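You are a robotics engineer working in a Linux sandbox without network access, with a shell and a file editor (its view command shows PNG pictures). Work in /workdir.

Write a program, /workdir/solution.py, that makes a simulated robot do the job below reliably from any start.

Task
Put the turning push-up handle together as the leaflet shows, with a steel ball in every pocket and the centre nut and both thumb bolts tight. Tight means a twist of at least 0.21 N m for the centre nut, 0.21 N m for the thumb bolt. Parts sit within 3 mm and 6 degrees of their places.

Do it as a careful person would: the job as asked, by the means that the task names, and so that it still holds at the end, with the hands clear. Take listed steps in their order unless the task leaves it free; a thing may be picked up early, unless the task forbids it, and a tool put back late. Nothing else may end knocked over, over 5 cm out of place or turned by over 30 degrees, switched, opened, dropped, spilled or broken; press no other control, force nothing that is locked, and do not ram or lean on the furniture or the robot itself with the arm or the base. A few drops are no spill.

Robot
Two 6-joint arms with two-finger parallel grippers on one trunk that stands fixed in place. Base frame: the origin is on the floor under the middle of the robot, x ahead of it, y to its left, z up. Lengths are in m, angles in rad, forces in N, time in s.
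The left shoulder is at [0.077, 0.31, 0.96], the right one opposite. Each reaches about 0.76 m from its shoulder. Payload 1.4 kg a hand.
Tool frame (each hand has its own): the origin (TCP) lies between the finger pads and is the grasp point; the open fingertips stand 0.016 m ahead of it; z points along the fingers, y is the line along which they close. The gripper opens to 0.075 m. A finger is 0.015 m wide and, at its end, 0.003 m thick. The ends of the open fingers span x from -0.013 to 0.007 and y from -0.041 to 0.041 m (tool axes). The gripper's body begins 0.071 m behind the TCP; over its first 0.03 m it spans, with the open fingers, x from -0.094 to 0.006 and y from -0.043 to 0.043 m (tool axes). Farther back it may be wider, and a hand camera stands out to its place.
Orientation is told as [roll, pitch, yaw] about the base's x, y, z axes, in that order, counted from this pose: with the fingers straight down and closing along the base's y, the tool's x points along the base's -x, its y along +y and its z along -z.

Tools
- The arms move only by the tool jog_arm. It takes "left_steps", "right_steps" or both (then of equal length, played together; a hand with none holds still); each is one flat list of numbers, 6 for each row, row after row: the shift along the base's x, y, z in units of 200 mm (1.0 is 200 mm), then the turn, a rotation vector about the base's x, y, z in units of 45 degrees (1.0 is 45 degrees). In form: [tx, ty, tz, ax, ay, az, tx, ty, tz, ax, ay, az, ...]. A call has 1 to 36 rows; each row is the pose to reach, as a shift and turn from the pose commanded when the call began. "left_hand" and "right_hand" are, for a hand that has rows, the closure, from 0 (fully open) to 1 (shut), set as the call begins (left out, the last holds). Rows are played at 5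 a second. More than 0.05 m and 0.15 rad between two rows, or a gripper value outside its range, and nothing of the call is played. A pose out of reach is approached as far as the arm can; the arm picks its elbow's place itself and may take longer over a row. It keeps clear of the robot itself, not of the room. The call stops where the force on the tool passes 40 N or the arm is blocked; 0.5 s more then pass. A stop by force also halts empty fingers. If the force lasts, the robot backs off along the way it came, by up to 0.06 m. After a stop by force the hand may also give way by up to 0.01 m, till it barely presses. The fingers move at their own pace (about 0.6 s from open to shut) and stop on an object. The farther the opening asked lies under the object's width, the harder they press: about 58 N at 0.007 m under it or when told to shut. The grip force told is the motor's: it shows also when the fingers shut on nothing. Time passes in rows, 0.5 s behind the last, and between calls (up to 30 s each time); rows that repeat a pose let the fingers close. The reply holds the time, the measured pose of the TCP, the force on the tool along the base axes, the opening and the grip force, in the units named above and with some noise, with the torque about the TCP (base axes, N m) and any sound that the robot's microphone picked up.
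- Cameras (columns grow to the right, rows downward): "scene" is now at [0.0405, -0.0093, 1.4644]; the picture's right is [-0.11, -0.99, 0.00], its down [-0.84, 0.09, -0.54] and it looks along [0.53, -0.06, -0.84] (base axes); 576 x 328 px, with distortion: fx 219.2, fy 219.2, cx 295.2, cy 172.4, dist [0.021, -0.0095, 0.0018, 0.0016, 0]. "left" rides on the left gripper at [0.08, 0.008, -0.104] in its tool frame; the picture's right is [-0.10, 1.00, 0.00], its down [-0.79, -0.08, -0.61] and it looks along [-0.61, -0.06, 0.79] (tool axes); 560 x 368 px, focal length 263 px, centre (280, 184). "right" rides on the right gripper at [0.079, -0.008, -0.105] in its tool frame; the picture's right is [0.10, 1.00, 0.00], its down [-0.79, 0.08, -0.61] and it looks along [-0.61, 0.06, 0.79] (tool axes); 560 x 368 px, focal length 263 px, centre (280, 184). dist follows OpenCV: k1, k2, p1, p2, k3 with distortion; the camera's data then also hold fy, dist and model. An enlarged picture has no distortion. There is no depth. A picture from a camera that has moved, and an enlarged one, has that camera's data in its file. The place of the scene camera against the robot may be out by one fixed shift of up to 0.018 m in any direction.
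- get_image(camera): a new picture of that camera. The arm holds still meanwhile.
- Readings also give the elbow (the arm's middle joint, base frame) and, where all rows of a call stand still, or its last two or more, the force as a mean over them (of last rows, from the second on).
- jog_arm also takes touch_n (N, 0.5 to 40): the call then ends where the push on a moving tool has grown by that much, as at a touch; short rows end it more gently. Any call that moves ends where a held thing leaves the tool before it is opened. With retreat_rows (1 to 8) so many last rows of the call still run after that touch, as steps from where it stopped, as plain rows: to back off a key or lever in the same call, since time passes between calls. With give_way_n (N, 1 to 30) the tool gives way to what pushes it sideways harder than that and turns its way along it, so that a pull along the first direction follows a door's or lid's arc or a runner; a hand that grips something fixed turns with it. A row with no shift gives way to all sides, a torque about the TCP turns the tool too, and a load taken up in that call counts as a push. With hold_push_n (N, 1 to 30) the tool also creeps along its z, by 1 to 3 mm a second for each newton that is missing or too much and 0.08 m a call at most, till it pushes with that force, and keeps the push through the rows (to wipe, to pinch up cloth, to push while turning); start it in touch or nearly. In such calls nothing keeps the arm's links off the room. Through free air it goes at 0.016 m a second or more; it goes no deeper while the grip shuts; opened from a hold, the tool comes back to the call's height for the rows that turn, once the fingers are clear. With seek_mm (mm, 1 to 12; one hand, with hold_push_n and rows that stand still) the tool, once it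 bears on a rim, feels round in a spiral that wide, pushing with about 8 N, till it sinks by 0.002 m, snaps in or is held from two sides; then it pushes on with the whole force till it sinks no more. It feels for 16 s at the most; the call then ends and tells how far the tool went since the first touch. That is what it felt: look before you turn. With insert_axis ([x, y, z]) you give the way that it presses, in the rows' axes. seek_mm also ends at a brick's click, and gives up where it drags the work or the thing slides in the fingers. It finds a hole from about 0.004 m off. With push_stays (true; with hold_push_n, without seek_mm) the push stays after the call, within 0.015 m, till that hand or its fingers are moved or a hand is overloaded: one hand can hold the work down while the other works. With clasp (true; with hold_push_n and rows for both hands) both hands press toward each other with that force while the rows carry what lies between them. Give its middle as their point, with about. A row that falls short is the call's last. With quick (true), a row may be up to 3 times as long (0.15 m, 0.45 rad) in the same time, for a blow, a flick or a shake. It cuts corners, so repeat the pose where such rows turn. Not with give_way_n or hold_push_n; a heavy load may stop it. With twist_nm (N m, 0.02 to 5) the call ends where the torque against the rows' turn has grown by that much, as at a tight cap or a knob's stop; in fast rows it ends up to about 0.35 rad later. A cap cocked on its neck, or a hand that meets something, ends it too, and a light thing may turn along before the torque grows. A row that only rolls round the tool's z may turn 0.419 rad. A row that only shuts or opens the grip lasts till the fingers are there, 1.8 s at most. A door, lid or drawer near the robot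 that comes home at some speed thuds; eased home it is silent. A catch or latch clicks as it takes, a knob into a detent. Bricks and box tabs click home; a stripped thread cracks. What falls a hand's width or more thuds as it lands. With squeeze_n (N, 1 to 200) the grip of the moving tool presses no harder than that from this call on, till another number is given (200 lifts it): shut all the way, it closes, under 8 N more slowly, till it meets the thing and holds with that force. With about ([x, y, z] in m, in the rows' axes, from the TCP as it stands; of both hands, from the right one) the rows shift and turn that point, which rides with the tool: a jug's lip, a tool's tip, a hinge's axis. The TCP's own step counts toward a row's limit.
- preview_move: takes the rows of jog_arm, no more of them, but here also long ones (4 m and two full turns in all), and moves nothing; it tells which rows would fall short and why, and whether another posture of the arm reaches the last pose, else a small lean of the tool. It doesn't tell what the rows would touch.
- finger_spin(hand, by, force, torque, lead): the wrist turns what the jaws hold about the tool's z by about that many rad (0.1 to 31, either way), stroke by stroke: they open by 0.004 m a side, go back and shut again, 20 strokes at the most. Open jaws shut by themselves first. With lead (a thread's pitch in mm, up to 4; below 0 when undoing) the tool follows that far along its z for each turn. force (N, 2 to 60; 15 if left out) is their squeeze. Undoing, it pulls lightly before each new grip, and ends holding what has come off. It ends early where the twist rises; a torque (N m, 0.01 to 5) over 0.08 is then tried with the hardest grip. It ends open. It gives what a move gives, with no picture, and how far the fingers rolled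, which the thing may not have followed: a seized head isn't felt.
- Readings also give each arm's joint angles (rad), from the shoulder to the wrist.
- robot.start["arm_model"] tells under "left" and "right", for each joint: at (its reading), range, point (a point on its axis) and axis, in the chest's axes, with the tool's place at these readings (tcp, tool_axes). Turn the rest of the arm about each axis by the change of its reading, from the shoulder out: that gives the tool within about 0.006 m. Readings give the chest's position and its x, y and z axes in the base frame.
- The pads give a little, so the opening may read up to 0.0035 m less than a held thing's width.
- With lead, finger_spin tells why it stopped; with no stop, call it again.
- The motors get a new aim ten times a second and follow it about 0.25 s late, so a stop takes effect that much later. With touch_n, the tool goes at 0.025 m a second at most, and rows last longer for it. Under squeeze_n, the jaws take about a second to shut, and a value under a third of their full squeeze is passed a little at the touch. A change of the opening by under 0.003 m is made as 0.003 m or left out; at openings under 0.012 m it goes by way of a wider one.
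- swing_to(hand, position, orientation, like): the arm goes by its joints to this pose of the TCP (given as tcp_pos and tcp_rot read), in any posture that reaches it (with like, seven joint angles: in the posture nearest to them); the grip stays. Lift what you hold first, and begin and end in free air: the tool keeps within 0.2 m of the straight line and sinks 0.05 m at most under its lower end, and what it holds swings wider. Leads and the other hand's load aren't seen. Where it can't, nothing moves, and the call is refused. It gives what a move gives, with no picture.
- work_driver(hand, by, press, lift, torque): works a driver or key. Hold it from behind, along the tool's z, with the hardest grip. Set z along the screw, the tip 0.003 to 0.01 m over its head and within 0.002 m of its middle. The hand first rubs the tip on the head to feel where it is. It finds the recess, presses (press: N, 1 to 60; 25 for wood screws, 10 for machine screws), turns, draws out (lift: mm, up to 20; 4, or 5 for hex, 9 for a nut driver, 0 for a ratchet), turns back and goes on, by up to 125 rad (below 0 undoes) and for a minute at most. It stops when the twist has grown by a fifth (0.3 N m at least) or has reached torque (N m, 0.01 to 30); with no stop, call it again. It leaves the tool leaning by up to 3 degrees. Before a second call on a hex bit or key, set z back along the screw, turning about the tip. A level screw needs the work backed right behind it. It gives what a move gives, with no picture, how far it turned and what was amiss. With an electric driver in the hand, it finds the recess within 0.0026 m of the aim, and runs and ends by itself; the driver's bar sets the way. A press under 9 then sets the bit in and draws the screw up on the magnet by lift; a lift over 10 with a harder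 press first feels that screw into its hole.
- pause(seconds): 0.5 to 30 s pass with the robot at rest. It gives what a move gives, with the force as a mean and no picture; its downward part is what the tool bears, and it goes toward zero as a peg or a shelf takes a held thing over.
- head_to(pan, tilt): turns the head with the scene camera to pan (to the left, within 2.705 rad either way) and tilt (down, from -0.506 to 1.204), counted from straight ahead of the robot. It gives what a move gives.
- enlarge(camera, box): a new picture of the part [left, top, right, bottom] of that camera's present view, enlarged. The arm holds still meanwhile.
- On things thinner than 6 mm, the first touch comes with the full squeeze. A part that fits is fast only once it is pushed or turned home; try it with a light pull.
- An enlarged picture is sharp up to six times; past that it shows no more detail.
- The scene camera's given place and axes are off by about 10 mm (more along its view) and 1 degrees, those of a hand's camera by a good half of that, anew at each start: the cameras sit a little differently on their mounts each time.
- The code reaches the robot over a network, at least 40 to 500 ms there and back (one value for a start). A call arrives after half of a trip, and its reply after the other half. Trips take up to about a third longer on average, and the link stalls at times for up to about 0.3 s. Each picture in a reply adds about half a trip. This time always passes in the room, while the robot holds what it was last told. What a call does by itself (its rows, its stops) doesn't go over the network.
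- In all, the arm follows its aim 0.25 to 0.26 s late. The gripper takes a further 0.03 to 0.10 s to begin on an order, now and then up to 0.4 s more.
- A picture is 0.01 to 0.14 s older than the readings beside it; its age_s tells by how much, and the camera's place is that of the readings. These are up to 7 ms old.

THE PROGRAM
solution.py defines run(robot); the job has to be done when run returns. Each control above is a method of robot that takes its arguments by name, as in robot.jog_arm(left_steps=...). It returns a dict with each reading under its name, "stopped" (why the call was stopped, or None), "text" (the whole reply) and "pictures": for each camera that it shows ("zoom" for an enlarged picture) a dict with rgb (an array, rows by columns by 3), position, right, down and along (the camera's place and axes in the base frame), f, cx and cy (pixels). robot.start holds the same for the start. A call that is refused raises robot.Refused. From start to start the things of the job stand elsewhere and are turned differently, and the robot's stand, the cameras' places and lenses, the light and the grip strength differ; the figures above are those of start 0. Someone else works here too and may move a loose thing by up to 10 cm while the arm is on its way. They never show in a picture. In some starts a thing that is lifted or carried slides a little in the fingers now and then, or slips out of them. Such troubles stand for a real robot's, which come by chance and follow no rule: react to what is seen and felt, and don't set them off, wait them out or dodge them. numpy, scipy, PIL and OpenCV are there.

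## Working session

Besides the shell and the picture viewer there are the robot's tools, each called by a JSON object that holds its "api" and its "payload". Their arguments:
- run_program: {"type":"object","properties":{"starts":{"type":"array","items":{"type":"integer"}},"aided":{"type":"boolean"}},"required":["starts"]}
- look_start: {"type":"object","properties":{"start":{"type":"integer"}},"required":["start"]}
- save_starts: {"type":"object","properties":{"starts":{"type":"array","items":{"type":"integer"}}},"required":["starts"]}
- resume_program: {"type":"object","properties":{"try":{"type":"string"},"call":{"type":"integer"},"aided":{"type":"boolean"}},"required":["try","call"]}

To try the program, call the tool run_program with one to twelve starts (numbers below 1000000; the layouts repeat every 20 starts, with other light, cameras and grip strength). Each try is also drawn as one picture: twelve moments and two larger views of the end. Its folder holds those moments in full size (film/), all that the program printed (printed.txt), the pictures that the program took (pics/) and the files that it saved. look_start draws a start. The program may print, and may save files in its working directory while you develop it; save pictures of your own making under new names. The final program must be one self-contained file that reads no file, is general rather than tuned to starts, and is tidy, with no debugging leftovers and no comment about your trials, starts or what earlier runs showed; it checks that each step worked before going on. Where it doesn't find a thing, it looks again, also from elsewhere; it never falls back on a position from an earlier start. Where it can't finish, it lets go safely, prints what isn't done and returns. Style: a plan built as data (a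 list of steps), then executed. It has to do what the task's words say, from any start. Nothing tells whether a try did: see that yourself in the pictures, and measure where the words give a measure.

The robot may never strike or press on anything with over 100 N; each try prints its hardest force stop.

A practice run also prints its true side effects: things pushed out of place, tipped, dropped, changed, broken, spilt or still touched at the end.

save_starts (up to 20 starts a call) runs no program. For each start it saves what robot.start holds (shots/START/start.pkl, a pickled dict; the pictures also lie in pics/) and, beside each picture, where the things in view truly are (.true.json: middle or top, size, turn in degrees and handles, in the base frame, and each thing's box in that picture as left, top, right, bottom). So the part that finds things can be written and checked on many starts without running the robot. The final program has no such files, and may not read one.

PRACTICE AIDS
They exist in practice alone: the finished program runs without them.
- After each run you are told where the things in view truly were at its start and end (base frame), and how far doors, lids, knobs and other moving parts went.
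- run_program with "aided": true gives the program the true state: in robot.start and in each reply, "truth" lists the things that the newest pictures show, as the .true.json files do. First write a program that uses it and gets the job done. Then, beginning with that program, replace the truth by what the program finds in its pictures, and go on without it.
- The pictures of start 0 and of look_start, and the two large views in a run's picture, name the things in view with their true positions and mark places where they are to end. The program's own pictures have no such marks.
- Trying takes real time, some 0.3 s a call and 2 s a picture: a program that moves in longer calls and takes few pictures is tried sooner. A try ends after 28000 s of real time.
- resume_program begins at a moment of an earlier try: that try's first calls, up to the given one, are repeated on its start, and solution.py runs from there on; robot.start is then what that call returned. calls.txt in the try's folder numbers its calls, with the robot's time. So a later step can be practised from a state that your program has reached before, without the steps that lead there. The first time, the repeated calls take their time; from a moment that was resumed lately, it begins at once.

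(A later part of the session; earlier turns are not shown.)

```bash
cd /workdir; cat src/k_bench.py src/m_plan.py
```

```text
# ---------------------------------------------------------------- the bench: what is where, taking and putting down

STOCK = {BASE: 1, DISC: 1, TRAY: 1, BLOCK: 1, BAR: 1, REST: 1, NUT: 1, BOLT: 2, BUSH: 1, UPRIGHT: 2, BALL: 6}
SQUEEZE = {BALL: 15, BUSH: 30, DISC: 200, NUT: 25, UPRIGHT: 25, BAR: 40, BOLT: 25}
PARKED = {hand: pose(tool_turn(0.5 * side, 20 * DEG), (0.24, 0.43 * side, 1.05)) for hand, side in SIDE.items()}
AWKWARD = 3.5     # the cost of a way above which a thing is rather put down and taken anew
DISC_SEAT = 0.028
BAR_SEAT = DISC_SEAT + SOCKET_FLOOR + SHOULDER + BAR_HALF


class Bench:
    """The arms, the loose things, and the handle as far as it is built."""

    def __init__(self, robot):
        self.robot, self.room, self.table = robot, Room(), None
        self.arms = [Arm(robot, hand) for hand in SIDE]
        self.head_error = None
        self.handle = {}        # the parts that are in place, by the names of their places
        self.blanks = []

    def loose(self, kind):
        return [thing for thing in self.room.things if thing.kind is kind and thing not in self.handle.values()]

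    def pocket(self, k):
        return pose(p=apply(self.handle["base"].pose, POCKETS[k] + (PLATE_TOP + BALL_RADIUS) * EZ))

    def empty_pockets(self):
        return [k for k in range(len(POCKETS)) if ("ball", k) not in self.handle]

    def is_parked(self, arm):
        return norm((arm.tool - PARKED[arm.hand])[:3, 3]) < 0.04

    def park(self, but=None):
        for arm in self.arms:
            if arm is not but and not self.is_parked(arm):
                self.room.travel(arm, PARKED[arm.hand])

    # ------------------------------------------------------------ looking with the head

    def survey(self):
        """Finds everything anew."""
        self.park()
        view = head_picture(self.robot)
        finder = Finder(view, self.blanks)
        if self.head_error is None:
            self.head_error = pose(p=-finder.height_error() * EZ)
        view.camera = self.head_error @ view.camera
        self.table = Table(finder)
        finder.keep_to(self.table)
        self.find_handle(finder)
        built = list(self.handle.values())
        counts = {kind: count - sum(part.kind is kind for part in built) for kind, count in STOCK.items()}
        self.room.things, self.room.furniture = built + finder.find_all(counts), self.table.solids()
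        self.claim_balls()
        surveyed(self, finder)  # DEV

    def find_handle(self, finder):
        """Finds the handle by its topmost large part. Balls that show are left to be found again."""
        name, kind, rise = next(entry for entry in (("bar", BAR, BAR_SEAT - 0.016), ("disc", DISC, DISC_SEAT),
                                                    ("base", BASE, 0)) if entry[0] in self.handle or entry[1] is BASE)
        found = finder.candidates(kind, 3, rise)
        if not found or found[0][0] < SURE:
            raise Trouble(f"the handle's {name} isn't in view")
        self.move_handle(self.handle.setdefault(name, found[0][1]), found[0][1].pose)
        if kind is BASE:
            self.handle = {place: part for place, part in self.handle.items() if part.kind is not BALL}
        for part in self.handle.values():
            finder.explain(part)

    def claim_balls(self):
        for ball, k in itertools.product(self.loose(BALL), self.empty_pockets()):
            if norm((ball.pose - self.pocket(k))[:2, 3]) < 0.006:
                ball.pose, self.handle["ball", k] = self.pocket(k), ball

    def move_handle(self, part, seen):
        """Moves the whole handle so that one of its parts is where it was seen."""
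        turn = heading(seen[:3, 0]) - heading(part.pose[:3, 0])
        R = rz(wrap(turn, 2 * np.pi / part.kind.fold) if part.kind in (BASE, DISC, BAR) else 0.0)
        change = pose(R, seen[:3, 3] - R @ part.pose[:3, 3])
        for other in self.handle.values():
            other.pose = change @ other.pose

    # ------------------------------------------------------------ looking with the hands

    def look_round(self, kind):
        """Looks down on the table with the hands' cameras for a thing that the head doesn't see."""
        for across, along in itertools.product((0.25, 0.65, -0.25, -0.65), (-0.45, 0.3)):
            point = apply(self.table.pose, self.table.half * (along, across, 0))
            arm = min(self.arms, key=lambda arm: norm(shoulder(arm.hand) - point))
            point -= max(norm((point - shoulder(arm.hand))[:2]) - 0.45, 0) * unit((point - shoulder(arm.hand)) * (1, 1, 0))
            tools = self.room.vantages(arm, point, 0.17, 0.03)
            if not len(tools):
                continue
            self.park(arm)
            self.room.travel(arm, tools[np.argmin(unit(point - (tools @ arm.mount)[:, :3, 3])[:, 2])])
            finder = Finder(overhead([arm.view(point, 1.0)]), self.blanks)
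            finder.keep_to(self.table)
            for thing in self.room.things:
                finder.explain(thing, 0.005)
            self.room.things += finder.find(kind, STOCK[kind] - sum(thing.kind is kind for thing in self.room.things))
            self.claim_balls()
            note("  look round", point, [x[:3] for x in finder.log[:4]])  # DEV
            if sum(thing.kind is kind for thing in self.room.things) == STOCK[kind]:
                return

    def see_loose(self, arm, thing, reach):
        """Measures a loose thing. Its offset is put down to the arm, so that its neighbours stay its neighbours."""
        view = arm.view(apply(thing.pose, skin(thing.kind)), reach + 0.003)
        prior, screens = resting(thing, 0.004, 0.002), self.room.screens(thing)
        found = search(view, thing, reach, prior, screens)
        if thing.kind in (BAR, BOLT):
            found = best_fit([view], thing.kind.shape, found.pose, prior, screens, enough=0.75)
        note("  loose", thing.kind.name, round(found.quality, 2), found.count, mm(offset(thing.pose, found.pose)))  # DEV
        if found.quality < thing.kind.clear:
            self.blanks.append(Thing(thing.kind, thing.pose))
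            raise Trouble(f"the {thing.kind.name} isn't where it was seen")
        miss = thing.middle - Thing(thing.kind, found.pose).middle
        thing.pose = shifted(found.pose, miss)
        arm.nudge(miss)

    def see_load(self, arm):
        """Measures how the thing sits in the fingers."""
        thing = Thing(arm.load.kind, arm.held)
        if not arm.way.fits(arm.gap):
            raise Trouble(f"the {thing.kind.name} isn't in the fingers")
        view = arm.view(apply(thing.pose, skin(thing.kind)), 0.006)
        view.screens.pop()
        thing.pose, tool = arm.held, arm.tool
        axes, roll = tool[:3, :3].T, {BOLT: 0.3, BAR: 0.15}.get(thing.kind, 0.01)
        prior = play_about(thing, apply(tool, pinch_point(0.007)), axes * [[0.003], [0.0015], [0.003]],
                           np.vstack([axes * [[0.03], [0.07], [0.03]], roll * thing.axis]))
        found = best_fit([view], thing.kind.shape, thing.pose, prior, tries=20 * (thing.kind in (BAR, BOLT)))
        if found.quality < 0.8:
            found = max(found, search(view, thing, 0.008, prior, level=False), key=lambda other: other.quality)
        if found.quality < 0.6 and thing.kind is not BALL:
            found = max(found, best_fit([view], thing.kind.shape, thing.pose, prior / 9, tries=40, enough=0.7),
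                        key=lambda other: other.quality)
        note("  load", round(found.quality, 2), found.count, mm(offset(thing.pose, found.pose)), arm.gap)  # DEV
        if found.quality < thing.kind.clear:
            raise Trouble(f"the {thing.kind.name} can't be made out in the fingers")
        arm.grip = inv(arm.tool) @ found.pose

    def measure(self, arm, part, points=None, turn=0.02, reach=0.006, turns=(0.0,), level=True):
        """Fits a part of the handle near where it should be."""
        points = apply(part.pose, skin(part.kind)) if points is None else points
        view, screens = arm.view(points, reach + 0.002), self.room.screens(part)
        found = search(view, part, reach, belief(0.003, (0.005, 0.005, turn)), screens, turns, level)
        note("  part", part.kind.name, round(found.quality, 2), found.count, mm(offset(part.pose, found.pose)))  # DEV
        return found

    def see_handle(self, arm, part, points=None, **options):
        """Measures where the handle is, by one of its parts."""
        found = self.measure(arm, part, points, **options)
        if found.quality < part.kind.clear + 0.25:
            wider = dict(turn=0.05, turns=(0, -0.1, 0.1, -0.2, 0.2)) | options
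            found = max(found, self.measure(arm, part, points, reach=0.016, **wider), key=lambda other: other.quality)
        if found.quality > part.kind.clear:
            self.move_handle(part, found.pose)
            return found
        raise Trouble(f"the handle's {part.kind.name} isn't where it was")

    # ------------------------------------------------------------ taking and putting down

    def fetch(self, kind, targets, rise, prices=0.0):
        """Takes a loose part in a way that can bring it to one of the targets; returns the arm that holds it."""
        if not self.loose(kind):
            self.look_round(kind)
        if not self.loose(kind):
            raise Trouble(f"no {kind.name} was found")
        for attempt in range(3):
            errands = [Errand(self.room, thing, fitting_grasps(kind), targets, rise, prices) for thing in self.loose(kind)]
            way = min(filter(None, (errand.best(self.arms) for errand in errands)), default=None,
                      key=lambda way: way.cost + 0.3 * self.is_parked(way.arm))
            if not way or way.cost > AWKWARD and not attempt:
                detour = self.detour(errands, way.cost - 1 if way else np.inf)
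                if detour:
                    self.take(detour)
                    self.put_down(detour.arm, detour.target)
                    continue
            if way:
                self.take(way)
                return way.arm
            break
        raise Trouble(f"the {kind.name} can't be taken so as to fit it")

    def detour(self, errands, limit):
        """A way to put a thing down elsewhere on the table, or turned, so that its errand costs less than the limit."""
        for errand in errands:
            thing, ways = errand.thing, []
            options = [(errand.best(self.arms, T), T) for T in self.resting_places(thing)]
            options = [(onward.cost, T) for onward, T in options if onward and onward.cost < limit]
            for cost, T in sorted(options, key=lambda option: option[0])[:40]:
                targets = T[None] if thing.kind is BOLT else alike(thing.kind, T)[::1 if thing.kind is BAR else 6]
                ways += filter(None, [Errand(self.room, thing, moving_grasps(thing.kind), targets, 0.03, cost).best(self.arms)])
                if len(ways) > 4:
                    break
            if ways:
                return min(ways, key=lambda way: way.cost)
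        return None

    def resting_places(self, thing, count=90):
        """Free poses on the table, within easy reach, in which a thing would rest."""
        spots = self.table.free_spots(0.03 + thing.kind.radius / 2)
        reach = np.min([np.linalg.norm((spots - shoulder(hand))[:, :2], axis=1) for hand in SIDE], 0)
        spots, poses, chance = spots[(reach > 0.2) & (reach < 0.52)], SIGNS[thing.kind][1][0][1], self.room.chance
        solids, places = self.room.solids([thing]), []
        for _ in range(40 * count):
            T = poses[chance.integers(len(poses))]
            T = shifted(T, (chance.choice(spots) - Thing(thing.kind, T).middle) * (1, 1, 0))
            if distance_to(solids, apply(T, skin(thing.kind))).min() > 0.018:
                places.append(T)
            if len(places) == count:
                break
        return places

    def take(self, way):
        arm, thing = way.arm, way.thing
        note(" take", thing.kind.name, thing.middle, arm.hand, "cost", round(way.cost, 2), slants(way), mm([way.width, way.opening]), round(way.skew / DEG))  # DEV
        self.park(arm)
        try:
            self.reach_for(way)
            arm.open_to(0, 5, squeeze_n=SQUEEZE[thing.kind])
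            arm.grip = inv(arm.tool) @ turned(thing.pose, way.skew * EZ, apply(arm.tool, 0.012 * EZ))
        finally:
            arm.assume(arm.errors)
        if not way.fits(arm.gap):
            self.blanks.append(Thing(thing.kind, thing.pose))
            arm.open_to(max(way.opening, arm.gap + 0.01), 3)
            raise Trouble(f"the fingers missed the {thing.kind.name}")
        arm.load, arm.way, arm.origin, thing.pose = thing, way, arm.held, None
        arm.back_off(0.01)
        arm.back_off(0.03, retreat(arm.tool))

    def reach_for(self, way):
        """Brings the open fingers round a thing, looking at it twice on the way."""
        arm, thing, tool, back = way.arm, way.thing, way.tool, retreat(way.tool)
        distances = np.array([0.03, 0.045, 0.06, 0.08])
        hovers = np.array([shifted(tool, distance * back) for distance in distances])
        free = np.minimum(self.room.clearance(arm, hovers, way.opening), 0.02) - 0.01 * distances
        first = distances[np.argmax(np.where(slack(arm.joints(hovers)) > 0.04, free, -1))]
        arm.open_to(way.opening)
        self.room.travel(arm, shifted(tool, first * back))
        for distance, reach in ((first, 0.018), (0.015, 0.005)):
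            if distance < first:
                arm.line(shifted(tool, distance * back))
            before = Thing(thing.kind, thing.pose)
            self.see_loose(arm, thing, reach)
            turn = offset(before.pose, thing.pose)[3:] if thing.kind in (NUT, DISC) else swing(before.axis, thing.axis)
            tool = turned(tool, turn, thing.middle)
            if norm((arm.tool - shifted(tool, distance * back))[:2, 3]) > 0.005:
                arm.line(shifted(tool, distance * back))
        arm.come_to(tool, back)

    def tool_for(self, arm, place):
        """The tool's pose that has the load at a place, turned about the vertical as its way was planned."""
        tool = place @ inv(arm.grip)
        if arm.load.kind is BAR:
            return tool
        return turned(tool, offset(tool, arm.way.target @ arm.way.grasp)[5] * EZ, place[:3, 3])

    def let_go(self, arm, place, wider=0.012, back=None):
        """Opens the fingers on a thing that now rests at a place, and leaves it."""
        arm.open_to(arm.gap + wider, 4)
        thing, arm.load = arm.load, None
        thing.pose = place
        arm.back_off(0.04, retreat(arm.tool) if back is None else back)
        return thing

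    def put_down(self, arm, place):
        """Sets the load down on the table."""
        kind, tool = arm.load.kind, place @ inv(arm.grip) if place is arm.origin else place @ arm.way.grasp
        self.room.travel(arm, shifted(tool, 0.025 * EZ))
        try:
            self.see_load(arm)
        except Trouble:
            if not arm.way.fits(arm.gap):
                raise
        held, resting_thing = Thing(kind, tool @ arm.grip), Thing(kind, place)
        tool = shifted(turned(tool, swing(held.axis, resting_thing.axis), held.middle), resting_thing.middle - held.middle)
        arm.come_to(shifted(tool, 0.003 * EZ))
        arm.press(tool, 1.0, arm.tool[:3, 3])
        self.let_go(arm, place)

    def make_safe(self):
        """Puts back what a hand holds and takes the hands away."""
        for arm in self.arms:
            if self.is_parked(arm):
                continue
            if arm.load:
                try:
                    arm.back_off(0.03)
                    if arm.way.fits(arm.gap):
                        self.put_down(arm, arm.origin)
                except Trouble as trouble:
                    print(f"while putting the {arm.load.kind.name} back: {trouble}")
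            if arm.load:
                self.room.things.remove(arm.load)
                arm.load = None
            arm.relax()
            arm.open_to(arm.gap + 0.01, 3)
            arm.back_off(0.03, retreat(arm.tool))
        self.park()
# ---------------------------------------------------------------- the plan

@dataclass
class Step:
    what: str
    action: callable
    arguments: tuple = ()


PLAN = [
    Step("find the parts", Bench.survey),
    Step("calibrate the arms", calibrate_arms),
    *(Step(f"put ball {count} into a pocket", fill_pocket, (count,)) for count in range(1, 7)),
    Step("see that every pocket holds a ball", count_balls),
    Step("put the bush on the stud", fit_bush),
    Step("put the disc on the bush", fit_disc),
    Step("press the disc home", press_disc),
    Step("put the nut on the stud", start_nut),
    Step("tighten the nut", tighten, ("nut",)),
    Step("put the first upright into its socket", fit_upright, (1,)),
    Step("put the second upright into its socket", fit_upright, (-1,)),
    Step("put the bar on the uprights", fit_bar),
    Step("put the first bolt in", start_bolt, (1,)),
    Step("tighten the first bolt", tighten, (("bolt", 1),)),
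    Step("put the second bolt in", start_bolt, (-1,)),
    Step("tighten the second bolt", tighten, (("bolt", -1),)),
    Step("take the hands away", hands_clear),
]
TRIES = 5


def carry_out(bench, step):
    """Does a step; after any trouble the hands let go, everything is looked at anew and the step is begun again."""
    for attempt in range(TRIES):
        try:
            if attempt:
                bench.make_safe()
                bench.survey()
            step.action(bench, *step.arguments)
            return True
        except (Trouble, bench.robot.Refused) as trouble:
            print(f"{step.what}: {trouble}")
    return False


def run(robot):
    bench = Bench(robot)
    for index, step in enumerate(PLAN):
        if not carry_out(bench, step):
            print("Not done: " + "; ".join(left.what for left in PLAN[index:]))
            try:
                bench.make_safe()
            except (Trouble, robot.Refused) as trouble:
                print(f"while letting go: {trouble}")
            return
    print("The handle is put together.")
```

```bash
cd /workdir; cat src/l_steps.py
```

```text
# ---------------------------------------------------------------- the steps of the job

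ORIGIN = np.zeros(3)


def calibrate_arms(bench):
    """Calibrates both arms on the base, then sets the head's camera by them."""
    base = bench.handle["base"]
    seen = base.pose
    for k, arm in enumerate(sorted(bench.arms, key=lambda arm: norm(shoulder(arm.hand) - base.middle))):
        bench.park(arm)
        calibrate(bench.room, arm, base, fixed=k > 0)
    bench.head_error = base.pose @ inv(seen) @ bench.head_error
    measured = base.middle
    bench.survey()
    if norm((base.middle - measured)[:2]) > 0.004:
        bench.head_error = seen @ inv(shifted(base.pose, measured - base.middle)) @ bench.head_error
        raise Trouble("the base was moved meanwhile")


def hover(bench, arm, place, height, part, points=None):
    """Brings the load over its place and measures both. `place` gives that place as the handle now stands."""
    bench.see_load(arm)
    bench.room.travel(arm, shifted(bench.tool_for(arm, place()), height * EZ))
    bench.see_load(arm)
    bench.see_handle(arm, part, points)
    look_dev(bench, arm, part, place())  # DEV


def feel_in(bench, arm, place, travel, part, points=None):
    """Sets the load into a close fit, whose mouth it touches at `place` and in which it can sink by `travel`.
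    A picture leaves the distance along its line of sight in doubt; one taken in touch with the mouth settles that."""
    feeler, touch = Feeler(arm, bench.tool_for(arm, place()), place()[:3, 3]), None
    for count, sunk in enumerate(feeler.pecks(70)):
        note("  peck", count, mm(feeler.landing()))  # DEV
        if count % 7 and abs(sunk) < 0.0014:
            continue
        if sunk > 0.002 and travel > 0.006:
            feeler.push_on(0.006)
        bench.see_load(arm)
        bench.see_handle(arm, part, points)
        look_dev(bench, arm, part, place())  # DEV
        height = (arm.held - place())[2, 3]
        if height < (-0.005 if touch is None else touch - min(0.55 * travel, 0.004)):
            return
        if height > 0.006:
            break
        sight, touch = unit(place()[:3, 3] - (arm.tool @ arm.mount)[:3, 3]), height
        mouth = shifted(place(), sight * height * sight[2] / (sight[2] ** 2 + 0.05))
        mouth[2, 3] = arm.held[2, 3]
        feeler.expect(bench.tool_for(arm, mouth), mouth[:3, 3])
    arm.relax()
    raise Trouble(f"the {arm.load.kind.name} doesn't go in")


def check_seated(bench, arm, name, part, tolerance=0.002, **options):
    """Looks whether a part that was let go sits in its place; only then does it count as part of the handle."""
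    found = bench.measure(arm, part, reach=0.003, **options)
    if found.quality < part.kind.clear or norm((found.pose - part.pose)[:3, 3]) > tolerance + 0.002:
        raise Trouble(f"the {part.kind.name} doesn't sit in its place")
    bench.handle[name] = part


def fill_pocket(bench, count):
    """Puts balls into empty pockets till so many are filled."""
    while len(POCKETS) - len(bench.empty_pockets()) < count:
        if not bench.loose(BALL):
            bench.look_round(BALL)
            if len(POCKETS) - len(bench.empty_pockets()) >= count:
                return
        k = bench.empty_pockets()[0]
        arm = bench.fetch(BALL, alike(BALL, bench.pocket(k)), 0.03)
        hover(bench, arm, lambda: bench.pocket(k), 0.025, bench.handle["base"])
        tool = arm.way.target @ arm.way.grasp
        arm.come_to(shifted(tool, 0.002 * EZ + (bench.pocket(k) - tool @ arm.grip)[:3, 3]))
        ball = bench.let_go(arm, bench.pocket(k), 0.009)
        ball_dev(bench, arm, ball)  # DEV
        check_seated(bench, arm, ("ball", k), ball)


def count_balls(bench):
    bench.survey()
    fill_pocket(bench, len(POCKETS))


def fit_bush(bench):
    base = bench.handle["base"]

    def at(height):
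        return shifted(base.pose, height * EZ)

    arm = bench.fetch(BUSH, alike(BUSH, at(PLATE_TOP)), 0.06)
    hover(bench, arm, lambda: at(STUD_TOP), 0.018, base)
    feel_in(bench, arm, lambda: at(STUD_STEP), STUD_STEP - PLATE_TOP, base)
    lower(arm, bench.tool_for(arm, at(PLATE_TOP + 0.002)))
    check_seated(bench, arm, "bush", bench.let_go(arm, at(PLATE_TOP), back=EZ))


def lower(arm, T):
    """Lowers the load, which its fit guides, to the height that it has with the tool at T."""
    for _ in range(3):
        lacking = (arm.tool - T)[2, 3]
        if lacking < 0.0015:
            return
        arm.follow(spaced(arm.goal, shifted(arm.goal, -min(lacking, (arm.goal - T)[2, 3] + 0.012) * EZ), 0.002))


def foresight(bench, disc):
    """How hard the later steps would be with the disc at this pose."""
    room, total = bench.room, 0.0
    bar = Thing(BAR, shifted(disc, (BAR_SEAT - DISC_SEAT) * EZ))
    tools = (alike(BAR, bar.pose)[:2, None] @ pinches(BAR, ORIGIN, 0.0325, 0.008, (0,), range(-30, 41, 10)).tools).reshape(-1, 4, 4)
    arm = min(bench.arms, key=lambda arm: sum(norm(shoulder(arm.hand) - thing.middle) for thing in bench.loose(BAR)))
    total += min(4.0, (strain(arm, tools) + crowding(room.clearance(arm, tools, 0.04))).min())
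    for side in (1, -1):
        hole = shifted(bar.pose, side * SOCKET_X * bar.axis)
        stance = best_stance(room, bench.arms, hole[:3, 3] + 0.02 * EZ, 0.0045, 0.04, (), (120, 60))
        total += min(stance.cost, 6.0) if stance else 8.0
    return total


def fit_disc(bench):
    base = bench.handle["base"]

    def at(height):
        return shifted(base.pose, height * EZ)

    targets = alike(DISC, at(DISC_SEAT))
    prices = np.tile([foresight(bench, T) for T in targets[:18]], 2)
    note("  prices", prices[:18].round(1))  # DEV
    arm = bench.fetch(DISC, targets, 0.05, prices - prices.min())
    hover(bench, arm, lambda: at(STUD_TOP), 0.016, base)
    feel_in(bench, arm, lambda: at(STUD_STEP), 0.003, base)
    arm.press(arm.tool, 3.0, arm.held[:3, 3])
    place = standing(base.pose[:2, 3], heading(arm.held[:3, 0]), arm.held[2, 3])
    arm.relax()
    check_seated(bench, arm, "disc", bench.let_go(arm, place), 0.004)


def press_disc(bench):
    """Pushes the disc home with a fingertip on each side of the stud."""
    base, disc = bench.handle["base"], bench.handle["disc"]
    gap = 0.026
    for force in (22, 28, 32):
        stance = best_stance(bench.room, bench.arms, disc.pose[:3, 3] + 0.011 * EZ, 0, gap, [base, bench.handle["bush"]], (0,))
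        if not stance:
            raise Trouble("the disc's middle is out of reach")
        arm, yaw = stance.arm, stance.yaws[0]

        def top():
            return apply(disc.pose, 0.008 * EZ)

        def tool(height):
            return stance.tool(yaw, top() + (height + 0.006 * np.sin(stance.pitch)) * EZ, 0)

        bench.park(arm)
        arm.open_to(gap)
        bench.room.travel(arm, tool(0.035))
        bench.see_handle(arm, disc)
        arm.come_to(tool(0.003))
        for share in np.linspace(0.15, 1, 7):
            level = shifted(tool(0), (arm.tool - tool(0))[2, 3] * EZ)
            arm.press(level, share * force, top(), 3)
            note("  press", round(share * force), mm(offset(tool(0), arm.tool)), arm.force)  # DEV
        arm.relax()
        arm.back_off(0.035)
        bench.see_handle(arm, disc)
        found = bench.measure(arm, base)
        height = (disc.pose - found.pose)[2, 3]
        note("  disc height", mm(height))  # DEV
        base.pose = shifted(disc.pose @ inv(pose(disc.pose[:3, :3])) @ pose(base.pose[:3, :3]), -DISC_SEAT * EZ)
        if found.quality > base.kind.clear and height < DISC_SEAT + 0.0025:
            return
    raise Trouble("the disc doesn't go home")


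def start_nut(bench):
    base, disc = bench.handle["base"], bench.handle["disc"]

    def at(height):
        return shifted(base.pose, height * EZ)

    arm = bench.fetch(NUT, alike(NUT, at(STUD_TOP - 0.008)), 0.04)
    hover(bench, arm, lambda: at(STUD_TOP), 0.022, disc)
    feel_in(bench, arm, lambda: at(STUD_TOP), 0.008, disc)
    lower(arm, bench.tool_for(arm, at(STUD_TOP - 0.008)))
    place = standing(base.pose[:2, 3], heading(arm.held[:3, 0]), at(STUD_TOP - 0.008)[2, 3])
    arm.relax()
    check_seated(bench, arm, "nut", bench.let_go(arm, place), turn=0.3)


UPRIGHT_WAY = [  # rows, then tilt (degrees), shift inward, height, push inward and push down at their end
    (0, 9, -0.003, 0.004, 0, 0), (6, 9, -0.003, -0.001, 0, 0.7), (12, 9, 0.001, -0.002, 1.0, 1.5),
    (14, 0, 0, -0.005, 0.3, 2.0), (8, 0, 0, -0.0085, 0, 3.0), (4, 0, 0, -0.0085, 0, 0.5)]


def fit_upright(bench, side):
    """Sets the upright's foot tilted into the socket's mouth, draws it against the rim and rights it."""
    disc = bench.handle["disc"]

    def at(height):
        return disc.pose @ pose(p=(side * SOCKET_X, 0, height))

    arm = bench.fetch(UPRIGHT, alike(UPRIGHT, at(SOCKET_FLOOR)), 0.045)
    for attempt in range(4):
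        hover(bench, arm, lambda: at(SOCKET_TOP), 0.022, disc)
        level, mouth = bench.tool_for(arm, at(SOCKET_TOP)), at(SOCKET_TOP)[:3, 3]
        inward = rz((0, 0, 0.5, -0.5)[attempt]) @ unit((shoulder(arm.hand) - mouth) * (1, 1, 0))

        def tilted(angle, along, height):
            return shifted(turned(level, angle * DEG * np.cross(EZ, inward), mouth), along * inward + height * EZ)

        arm.line(tilted(9, -0.003, 0.016), 0.005)
        arm.come_to(tilted(*UPRIGHT_WAY[0][1:4]))
        keys = np.vstack([np.linspace(a[1:], b[1:], b[0] + 1)[1:] for a, b in zip(UPRIGHT_WAY, UPRIGHT_WAY[1:])])
        lag = arm.lag()
        arm.play([arm.bearing(tilted(*key[:3]), key[3] * inward - key[4] * EZ, mouth) + lag for key in keys])
        note("  foot", mm((arm.held - at(SOCKET_FLOOR))[:3, 3]), round(tilt(arm.held) / DEG, 1))  # DEV
        if (arm.held - at(SOCKET_FLOOR))[2, 3] < 0.003:
            check_seated(bench, arm, ("upright", side), bench.let_go(arm, at(SOCKET_FLOOR)))
            return
        arm.relax()
        arm.back_off(0.025)
    raise Trouble("the upright doesn't go into its socket")


UPRIGHT_PAIR = Shape().join(UPRIGHT.shape, (SOCKET_X, 0, 0)).join(UPRIGHT.shape, (-SOCKET_X, 0, 0))


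def see_uprights(bench, arm, over):
    """Measures the uprights from both sides of the held bar, whose tool pose over them is `over`."""
    disc, uprights = bench.handle["disc"], [bench.handle["upright", side] for side in (1, -1)]
    points, views = np.vstack([apply(part.pose, skin(UPRIGHT)) for part in uprights]), []
    across = unit(over[:3, 1] * (1, 1, 0))
    for aside in (0.033, -0.033):
        poses = np.array([shifted(over, share * aside * across + 0.005 * EZ) for share in (1, 0.7, 0.4, 0)])
        free = bench.room.clearance(arm, poses, arm.gap, load=arm.load, grip=arm.grip) > 0.006
        arm.line(poses[np.argmax(free & (slack(arm.joints(poses)) > 0.04) | (np.arange(4) == 3))])
        views.append(arm.view(points, 0.01))
    pair = Thing(Kind("uprights", UPRIGHT_PAIR, [], 0.03, 0.07, 2), shifted(disc.pose, SOCKET_FLOOR * EZ))
    prior, screens = belief((0.003, 0.003, 0.002), (0.003, 0.003, 0.02)), bench.room.screens(pair, uprights)
    found = best_fit(views, UPRIGHT_PAIR, pair.pose, prior, screens, enough=0.75)
    note("  pair", round(found.quality, 2), found.count, mm(offset(pair.pose, found.pose)))  # DEV
    if found.quality < UPRIGHT.clear:
        raise Trouble("the uprights aren't where they were")
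    bench.move_handle(disc, shifted(found.pose, -SOCKET_FLOOR * EZ))
    arm.line(over)


def fit_bar(bench):
    """Feels one end of the bar onto its spigot, and then, if it hasn't followed, swings the other end onto its own."""
    disc = bench.handle["disc"]

    def at(height):
        T = shifted(disc.pose, (BAR_SEAT - DISC_SEAT + height) * EZ)
        return min(alike(BAR, T), key=lambda other: norm(offset(other, arm.way.target)[3:]))

    def slope():
        return abs(arm.held[2, 0])

    arm = bench.fetch(BAR, alike(BAR, shifted(disc.pose, (BAR_SEAT - DISC_SEAT) * EZ)), 0.04)
    spigot = SPIGOT_TOP - SHOULDER
    hover(bench, arm, lambda: at(0), 0.032, disc)
    for _ in range(5):
        see_uprights(bench, arm, bench.tool_for(arm, at(0.03)))
        arm.come_to(bench.tool_for(arm, at(0.012)))
        arm.open_to(0, 5, squeeze_n=6)
        bench.see_load(arm)
        level, middle = bench.tool_for(arm, at(spigot)), at(spigot)[:3, 3]
        feeler = Feeler(arm, level, middle)
        for sunk in feeler.pecks(24):
            note("  peck a", mm(feeler.landing()))  # DEV
            if abs(sunk) > 0.0008:
                bench.see_load(arm)
                if slope() > 1.8 * DEG or sunk > 0.0035:
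                    break
                feeler.expect(shifted(feeler.level, -sunk * EZ), middle)
        if slope() > 1.8 * DEG:
            low, high = sorted((apply(arm.held, (side * SOCKET_X, 0, 0)) for side in (1, -1)), key=lambda end: end[2])
            feeler.expect(shifted(feeler.level, feeler.landing()), high)
            for sunk in feeler.pecks(25, low, 0.003):
                note("  peck b", mm(feeler.landing()))  # DEV
                if sunk > 0.0018:
                    break
        arm.press(arm.tool, 4.0, middle)
        bench.see_load(arm)
        note("  bar", mm((arm.held - at(0))[:3, 3]), round(slope() / DEG, 1))  # DEV
        if slope() < 1.2 * DEG and (arm.held - at(0))[2, 3] < 0.002:
            arm.relax()
            check_seated(bench, arm, "bar", bench.let_go(arm, shifted(disc.pose, (BAR_SEAT - DISC_SEAT) * EZ), 0.014))
            return
        arm.play([arm.joints(shifted(level, height * EZ)) + feeler.lag for height in np.linspace(-0.003, 0.008, 6)])
        arm.open_to(0, 3, squeeze_n=SQUEEZE[BAR])
        arm.back_off(0.017)
        bench.see_load(arm)
    raise Trouble("the bar doesn't go onto the uprights")


def start_bolt(bench, side):
    """Feeds a bolt's tip into the upright's bore and lets the bolt slide down to the thread."""
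    bar = bench.handle["bar"]

    def at(height):
        return bar.pose @ pose(p=(side * SOCKET_X, 0, height))

    mouth, home = SPIGOT_TOP - SHOULDER - BAR_HALF, BAR_HALF - BOLT_SHANK + 0.004
    arm = bench.fetch(BOLT, alike(BOLT, at(-0.022)), 0.05)
    hover(bench, arm, lambda: at(BAR_HALF), 0.02, bar)
    feel_in(bench, arm, lambda: at(mouth), 0.02, bar)
    lower(arm, bench.tool_for(arm, at(-0.02)))
    arm.relax()
    bolt = bench.let_go(arm, at(home), 0.017, unit(0.5 * EZ - arm.tool[:3, 2] * (1, 1, 0)))
    check_seated(bench, arm, ("bolt", side), bolt, turn=0.5, turns=(0, 0.35, 0.7),
                 points=apply(bolt.pose, BOLT_LENGTH * EZ) + 0.018 * np.r_[np.eye(3), -np.eye(3)])


def tighten(bench, name):
    """Turns a knob down stroke by stroke till it bears, then tightens it with the hardest grip."""
    knob = bench.handle[name]
    height, depth, lead = {NUT: (0.011, 0.006, 0.00125), BOLT: (BOLT_LENGTH - 0.004, 0.0045, 0.001)}[knob.kind]
    gap = 0.042

    def point():
        return apply(knob.pose, height * EZ)

    def at(yaw, rise=0.0):
        return stance.tool(yaw, point() + rise * EZ, depth)

    def look():
        found = bench.see_handle(arm, knob, point() + 0.016 * np.r_[np.eye(3), -np.eye(3)], turn=0.5,
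                                 turns=(0, 0.35, 0.7), level=False)
        knob.pose = standing(knob.pose[:2, 3], heading(found.pose[:3, 0]), knob.pose[2, 3])

    def twist():
        return (arm.torque + np.cross(arm.tool[:3, 3] - point(), arm.force))[2]

    def grip(squeeze):
        arm.come_to(at(stance.yaws[0]), stops=(0.0,))
        arm.open_to(0, 4, squeeze_n=squeeze)
        if abs(arm.gap - 0.029) > 0.005:
            raise Trouble(f"the fingers missed the {knob.kind.name}")

    def go_back(yaws):
        arm.open_to(gap, 2)
        arm.follow([at(yaw, 0.005) for yaw in yaws[::-1]])

    stance = best_stance(bench.room, bench.arms, point(), depth, gap, [knob], (120, 60))
    if not stance:
        raise Trouble(f"the {knob.kind.name} is out of reach")
    arm, friction, press = stance.arm, [0.05], 8.0
    note(" stance", arm.hand, round(stance.cost, 2), round(stance.pitch / DEG), (stance.yaws[[0, -1]] / DEG).round())  # DEV
    bench.park(arm)
    arm.open_to(gap)
    bench.room.travel(arm, at(stance.yaws[0], 0.025))
    look()
    arm.come_to(at(stance.yaws[0], 0.006))
    total, bears = 0.0, False
    for stroke in itertools.count():
        if total > 12 * 2 * np.pi or press > 26:
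            raise Trouble(f"the {knob.kind.name} doesn't get tight")
        if stroke % 2 == 0 or bears:
            look()
        grip(200 if bears else 20)
        start = arm.tool
        if bears:
            reached = wrench_down(bench, stance, point(), press, twist, np.median(friction))
            if reached > TIGHT:
                break
            bears, press = reached > 0.12, press + 5 * (reached > 0.12)
        else:
            lag = arm.lag()
            bears = arm.play([arm.bearing(at(yaw), -1.5 * EZ, point()) + lag for yaw in stance.yaws[1:]], twist_nm=0.18)
            friction += [] if bears else [twist()]
        turn = -offset(start, arm.tool)[5]
        note("  stroke", stroke, round(turn / DEG), mm(offset(at(stance.yaws[0] - turn), arm.tool)[:3]), round(twist(), 2), arm.gap)  # DEV
        total += max(turn, 0.3)
        knob.pose = shifted(turned(knob.pose, -turn * EZ, point()), -lead * turn / (2 * np.pi) * EZ)
        go_back(stance.yaws[stance.yaws > stance.yaws[0] - turn - 0.05])
    arm.open_to(gap, 3)
    arm.back_off(0.03)
    bench.see_handle(arm, bench.handle["disc" if knob.kind is NUT else "bar"])


TIGHT = 0.34


def wrench_down(bench, stance, point, press, twist, friction):
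    """Turns a gripped knob in small steps till the twist is well over what is asked; returns the twist reached.
    The hand presses down and pushes against the turn, so that the handle stays put."""
    arm, start, twists = stance.arm, stance.arm.tool, [0.0] * 3
    lever = (point - bench.handle["base"].middle) * (1, 1, 0)
    counter = 0.8 * np.cross(EZ, lever) / (lever @ lever + 0.01 ** 2)
    for k, turn in enumerate(np.arange(0, np.ptp(stance.yaws), 2.5 * DEG)):
        now = max(np.mean(twists[-3:]), 0)
        force = (press + 12 * now) * min(1, (k + 1) / 2) * -EZ + now * counter
        arm.play([arm.bearing(turned(start, -turn * EZ, point), force, point, -now)] * 3)
        twists.append(twist() - friction)
        note("   wrench", k, round(twists[-1], 2), round(offset(start, arm.tool)[5] / DEG, 1), mm(offset(turned(start, -turn * EZ, point), arm.tool)[:3]), arm.force)  # DEV
        if np.mean(twists[-3:]) > TIGHT or k > 7 and np.mean(twists[-3:]) < 0.04 or k > 11 and np.mean(twists[-3:]) < np.mean(twists[-10:-7]) + 0.01:
            break
    arm.relax()
    return np.mean(twists[-3:])


def hands_clear(bench):
    bench.park()
```

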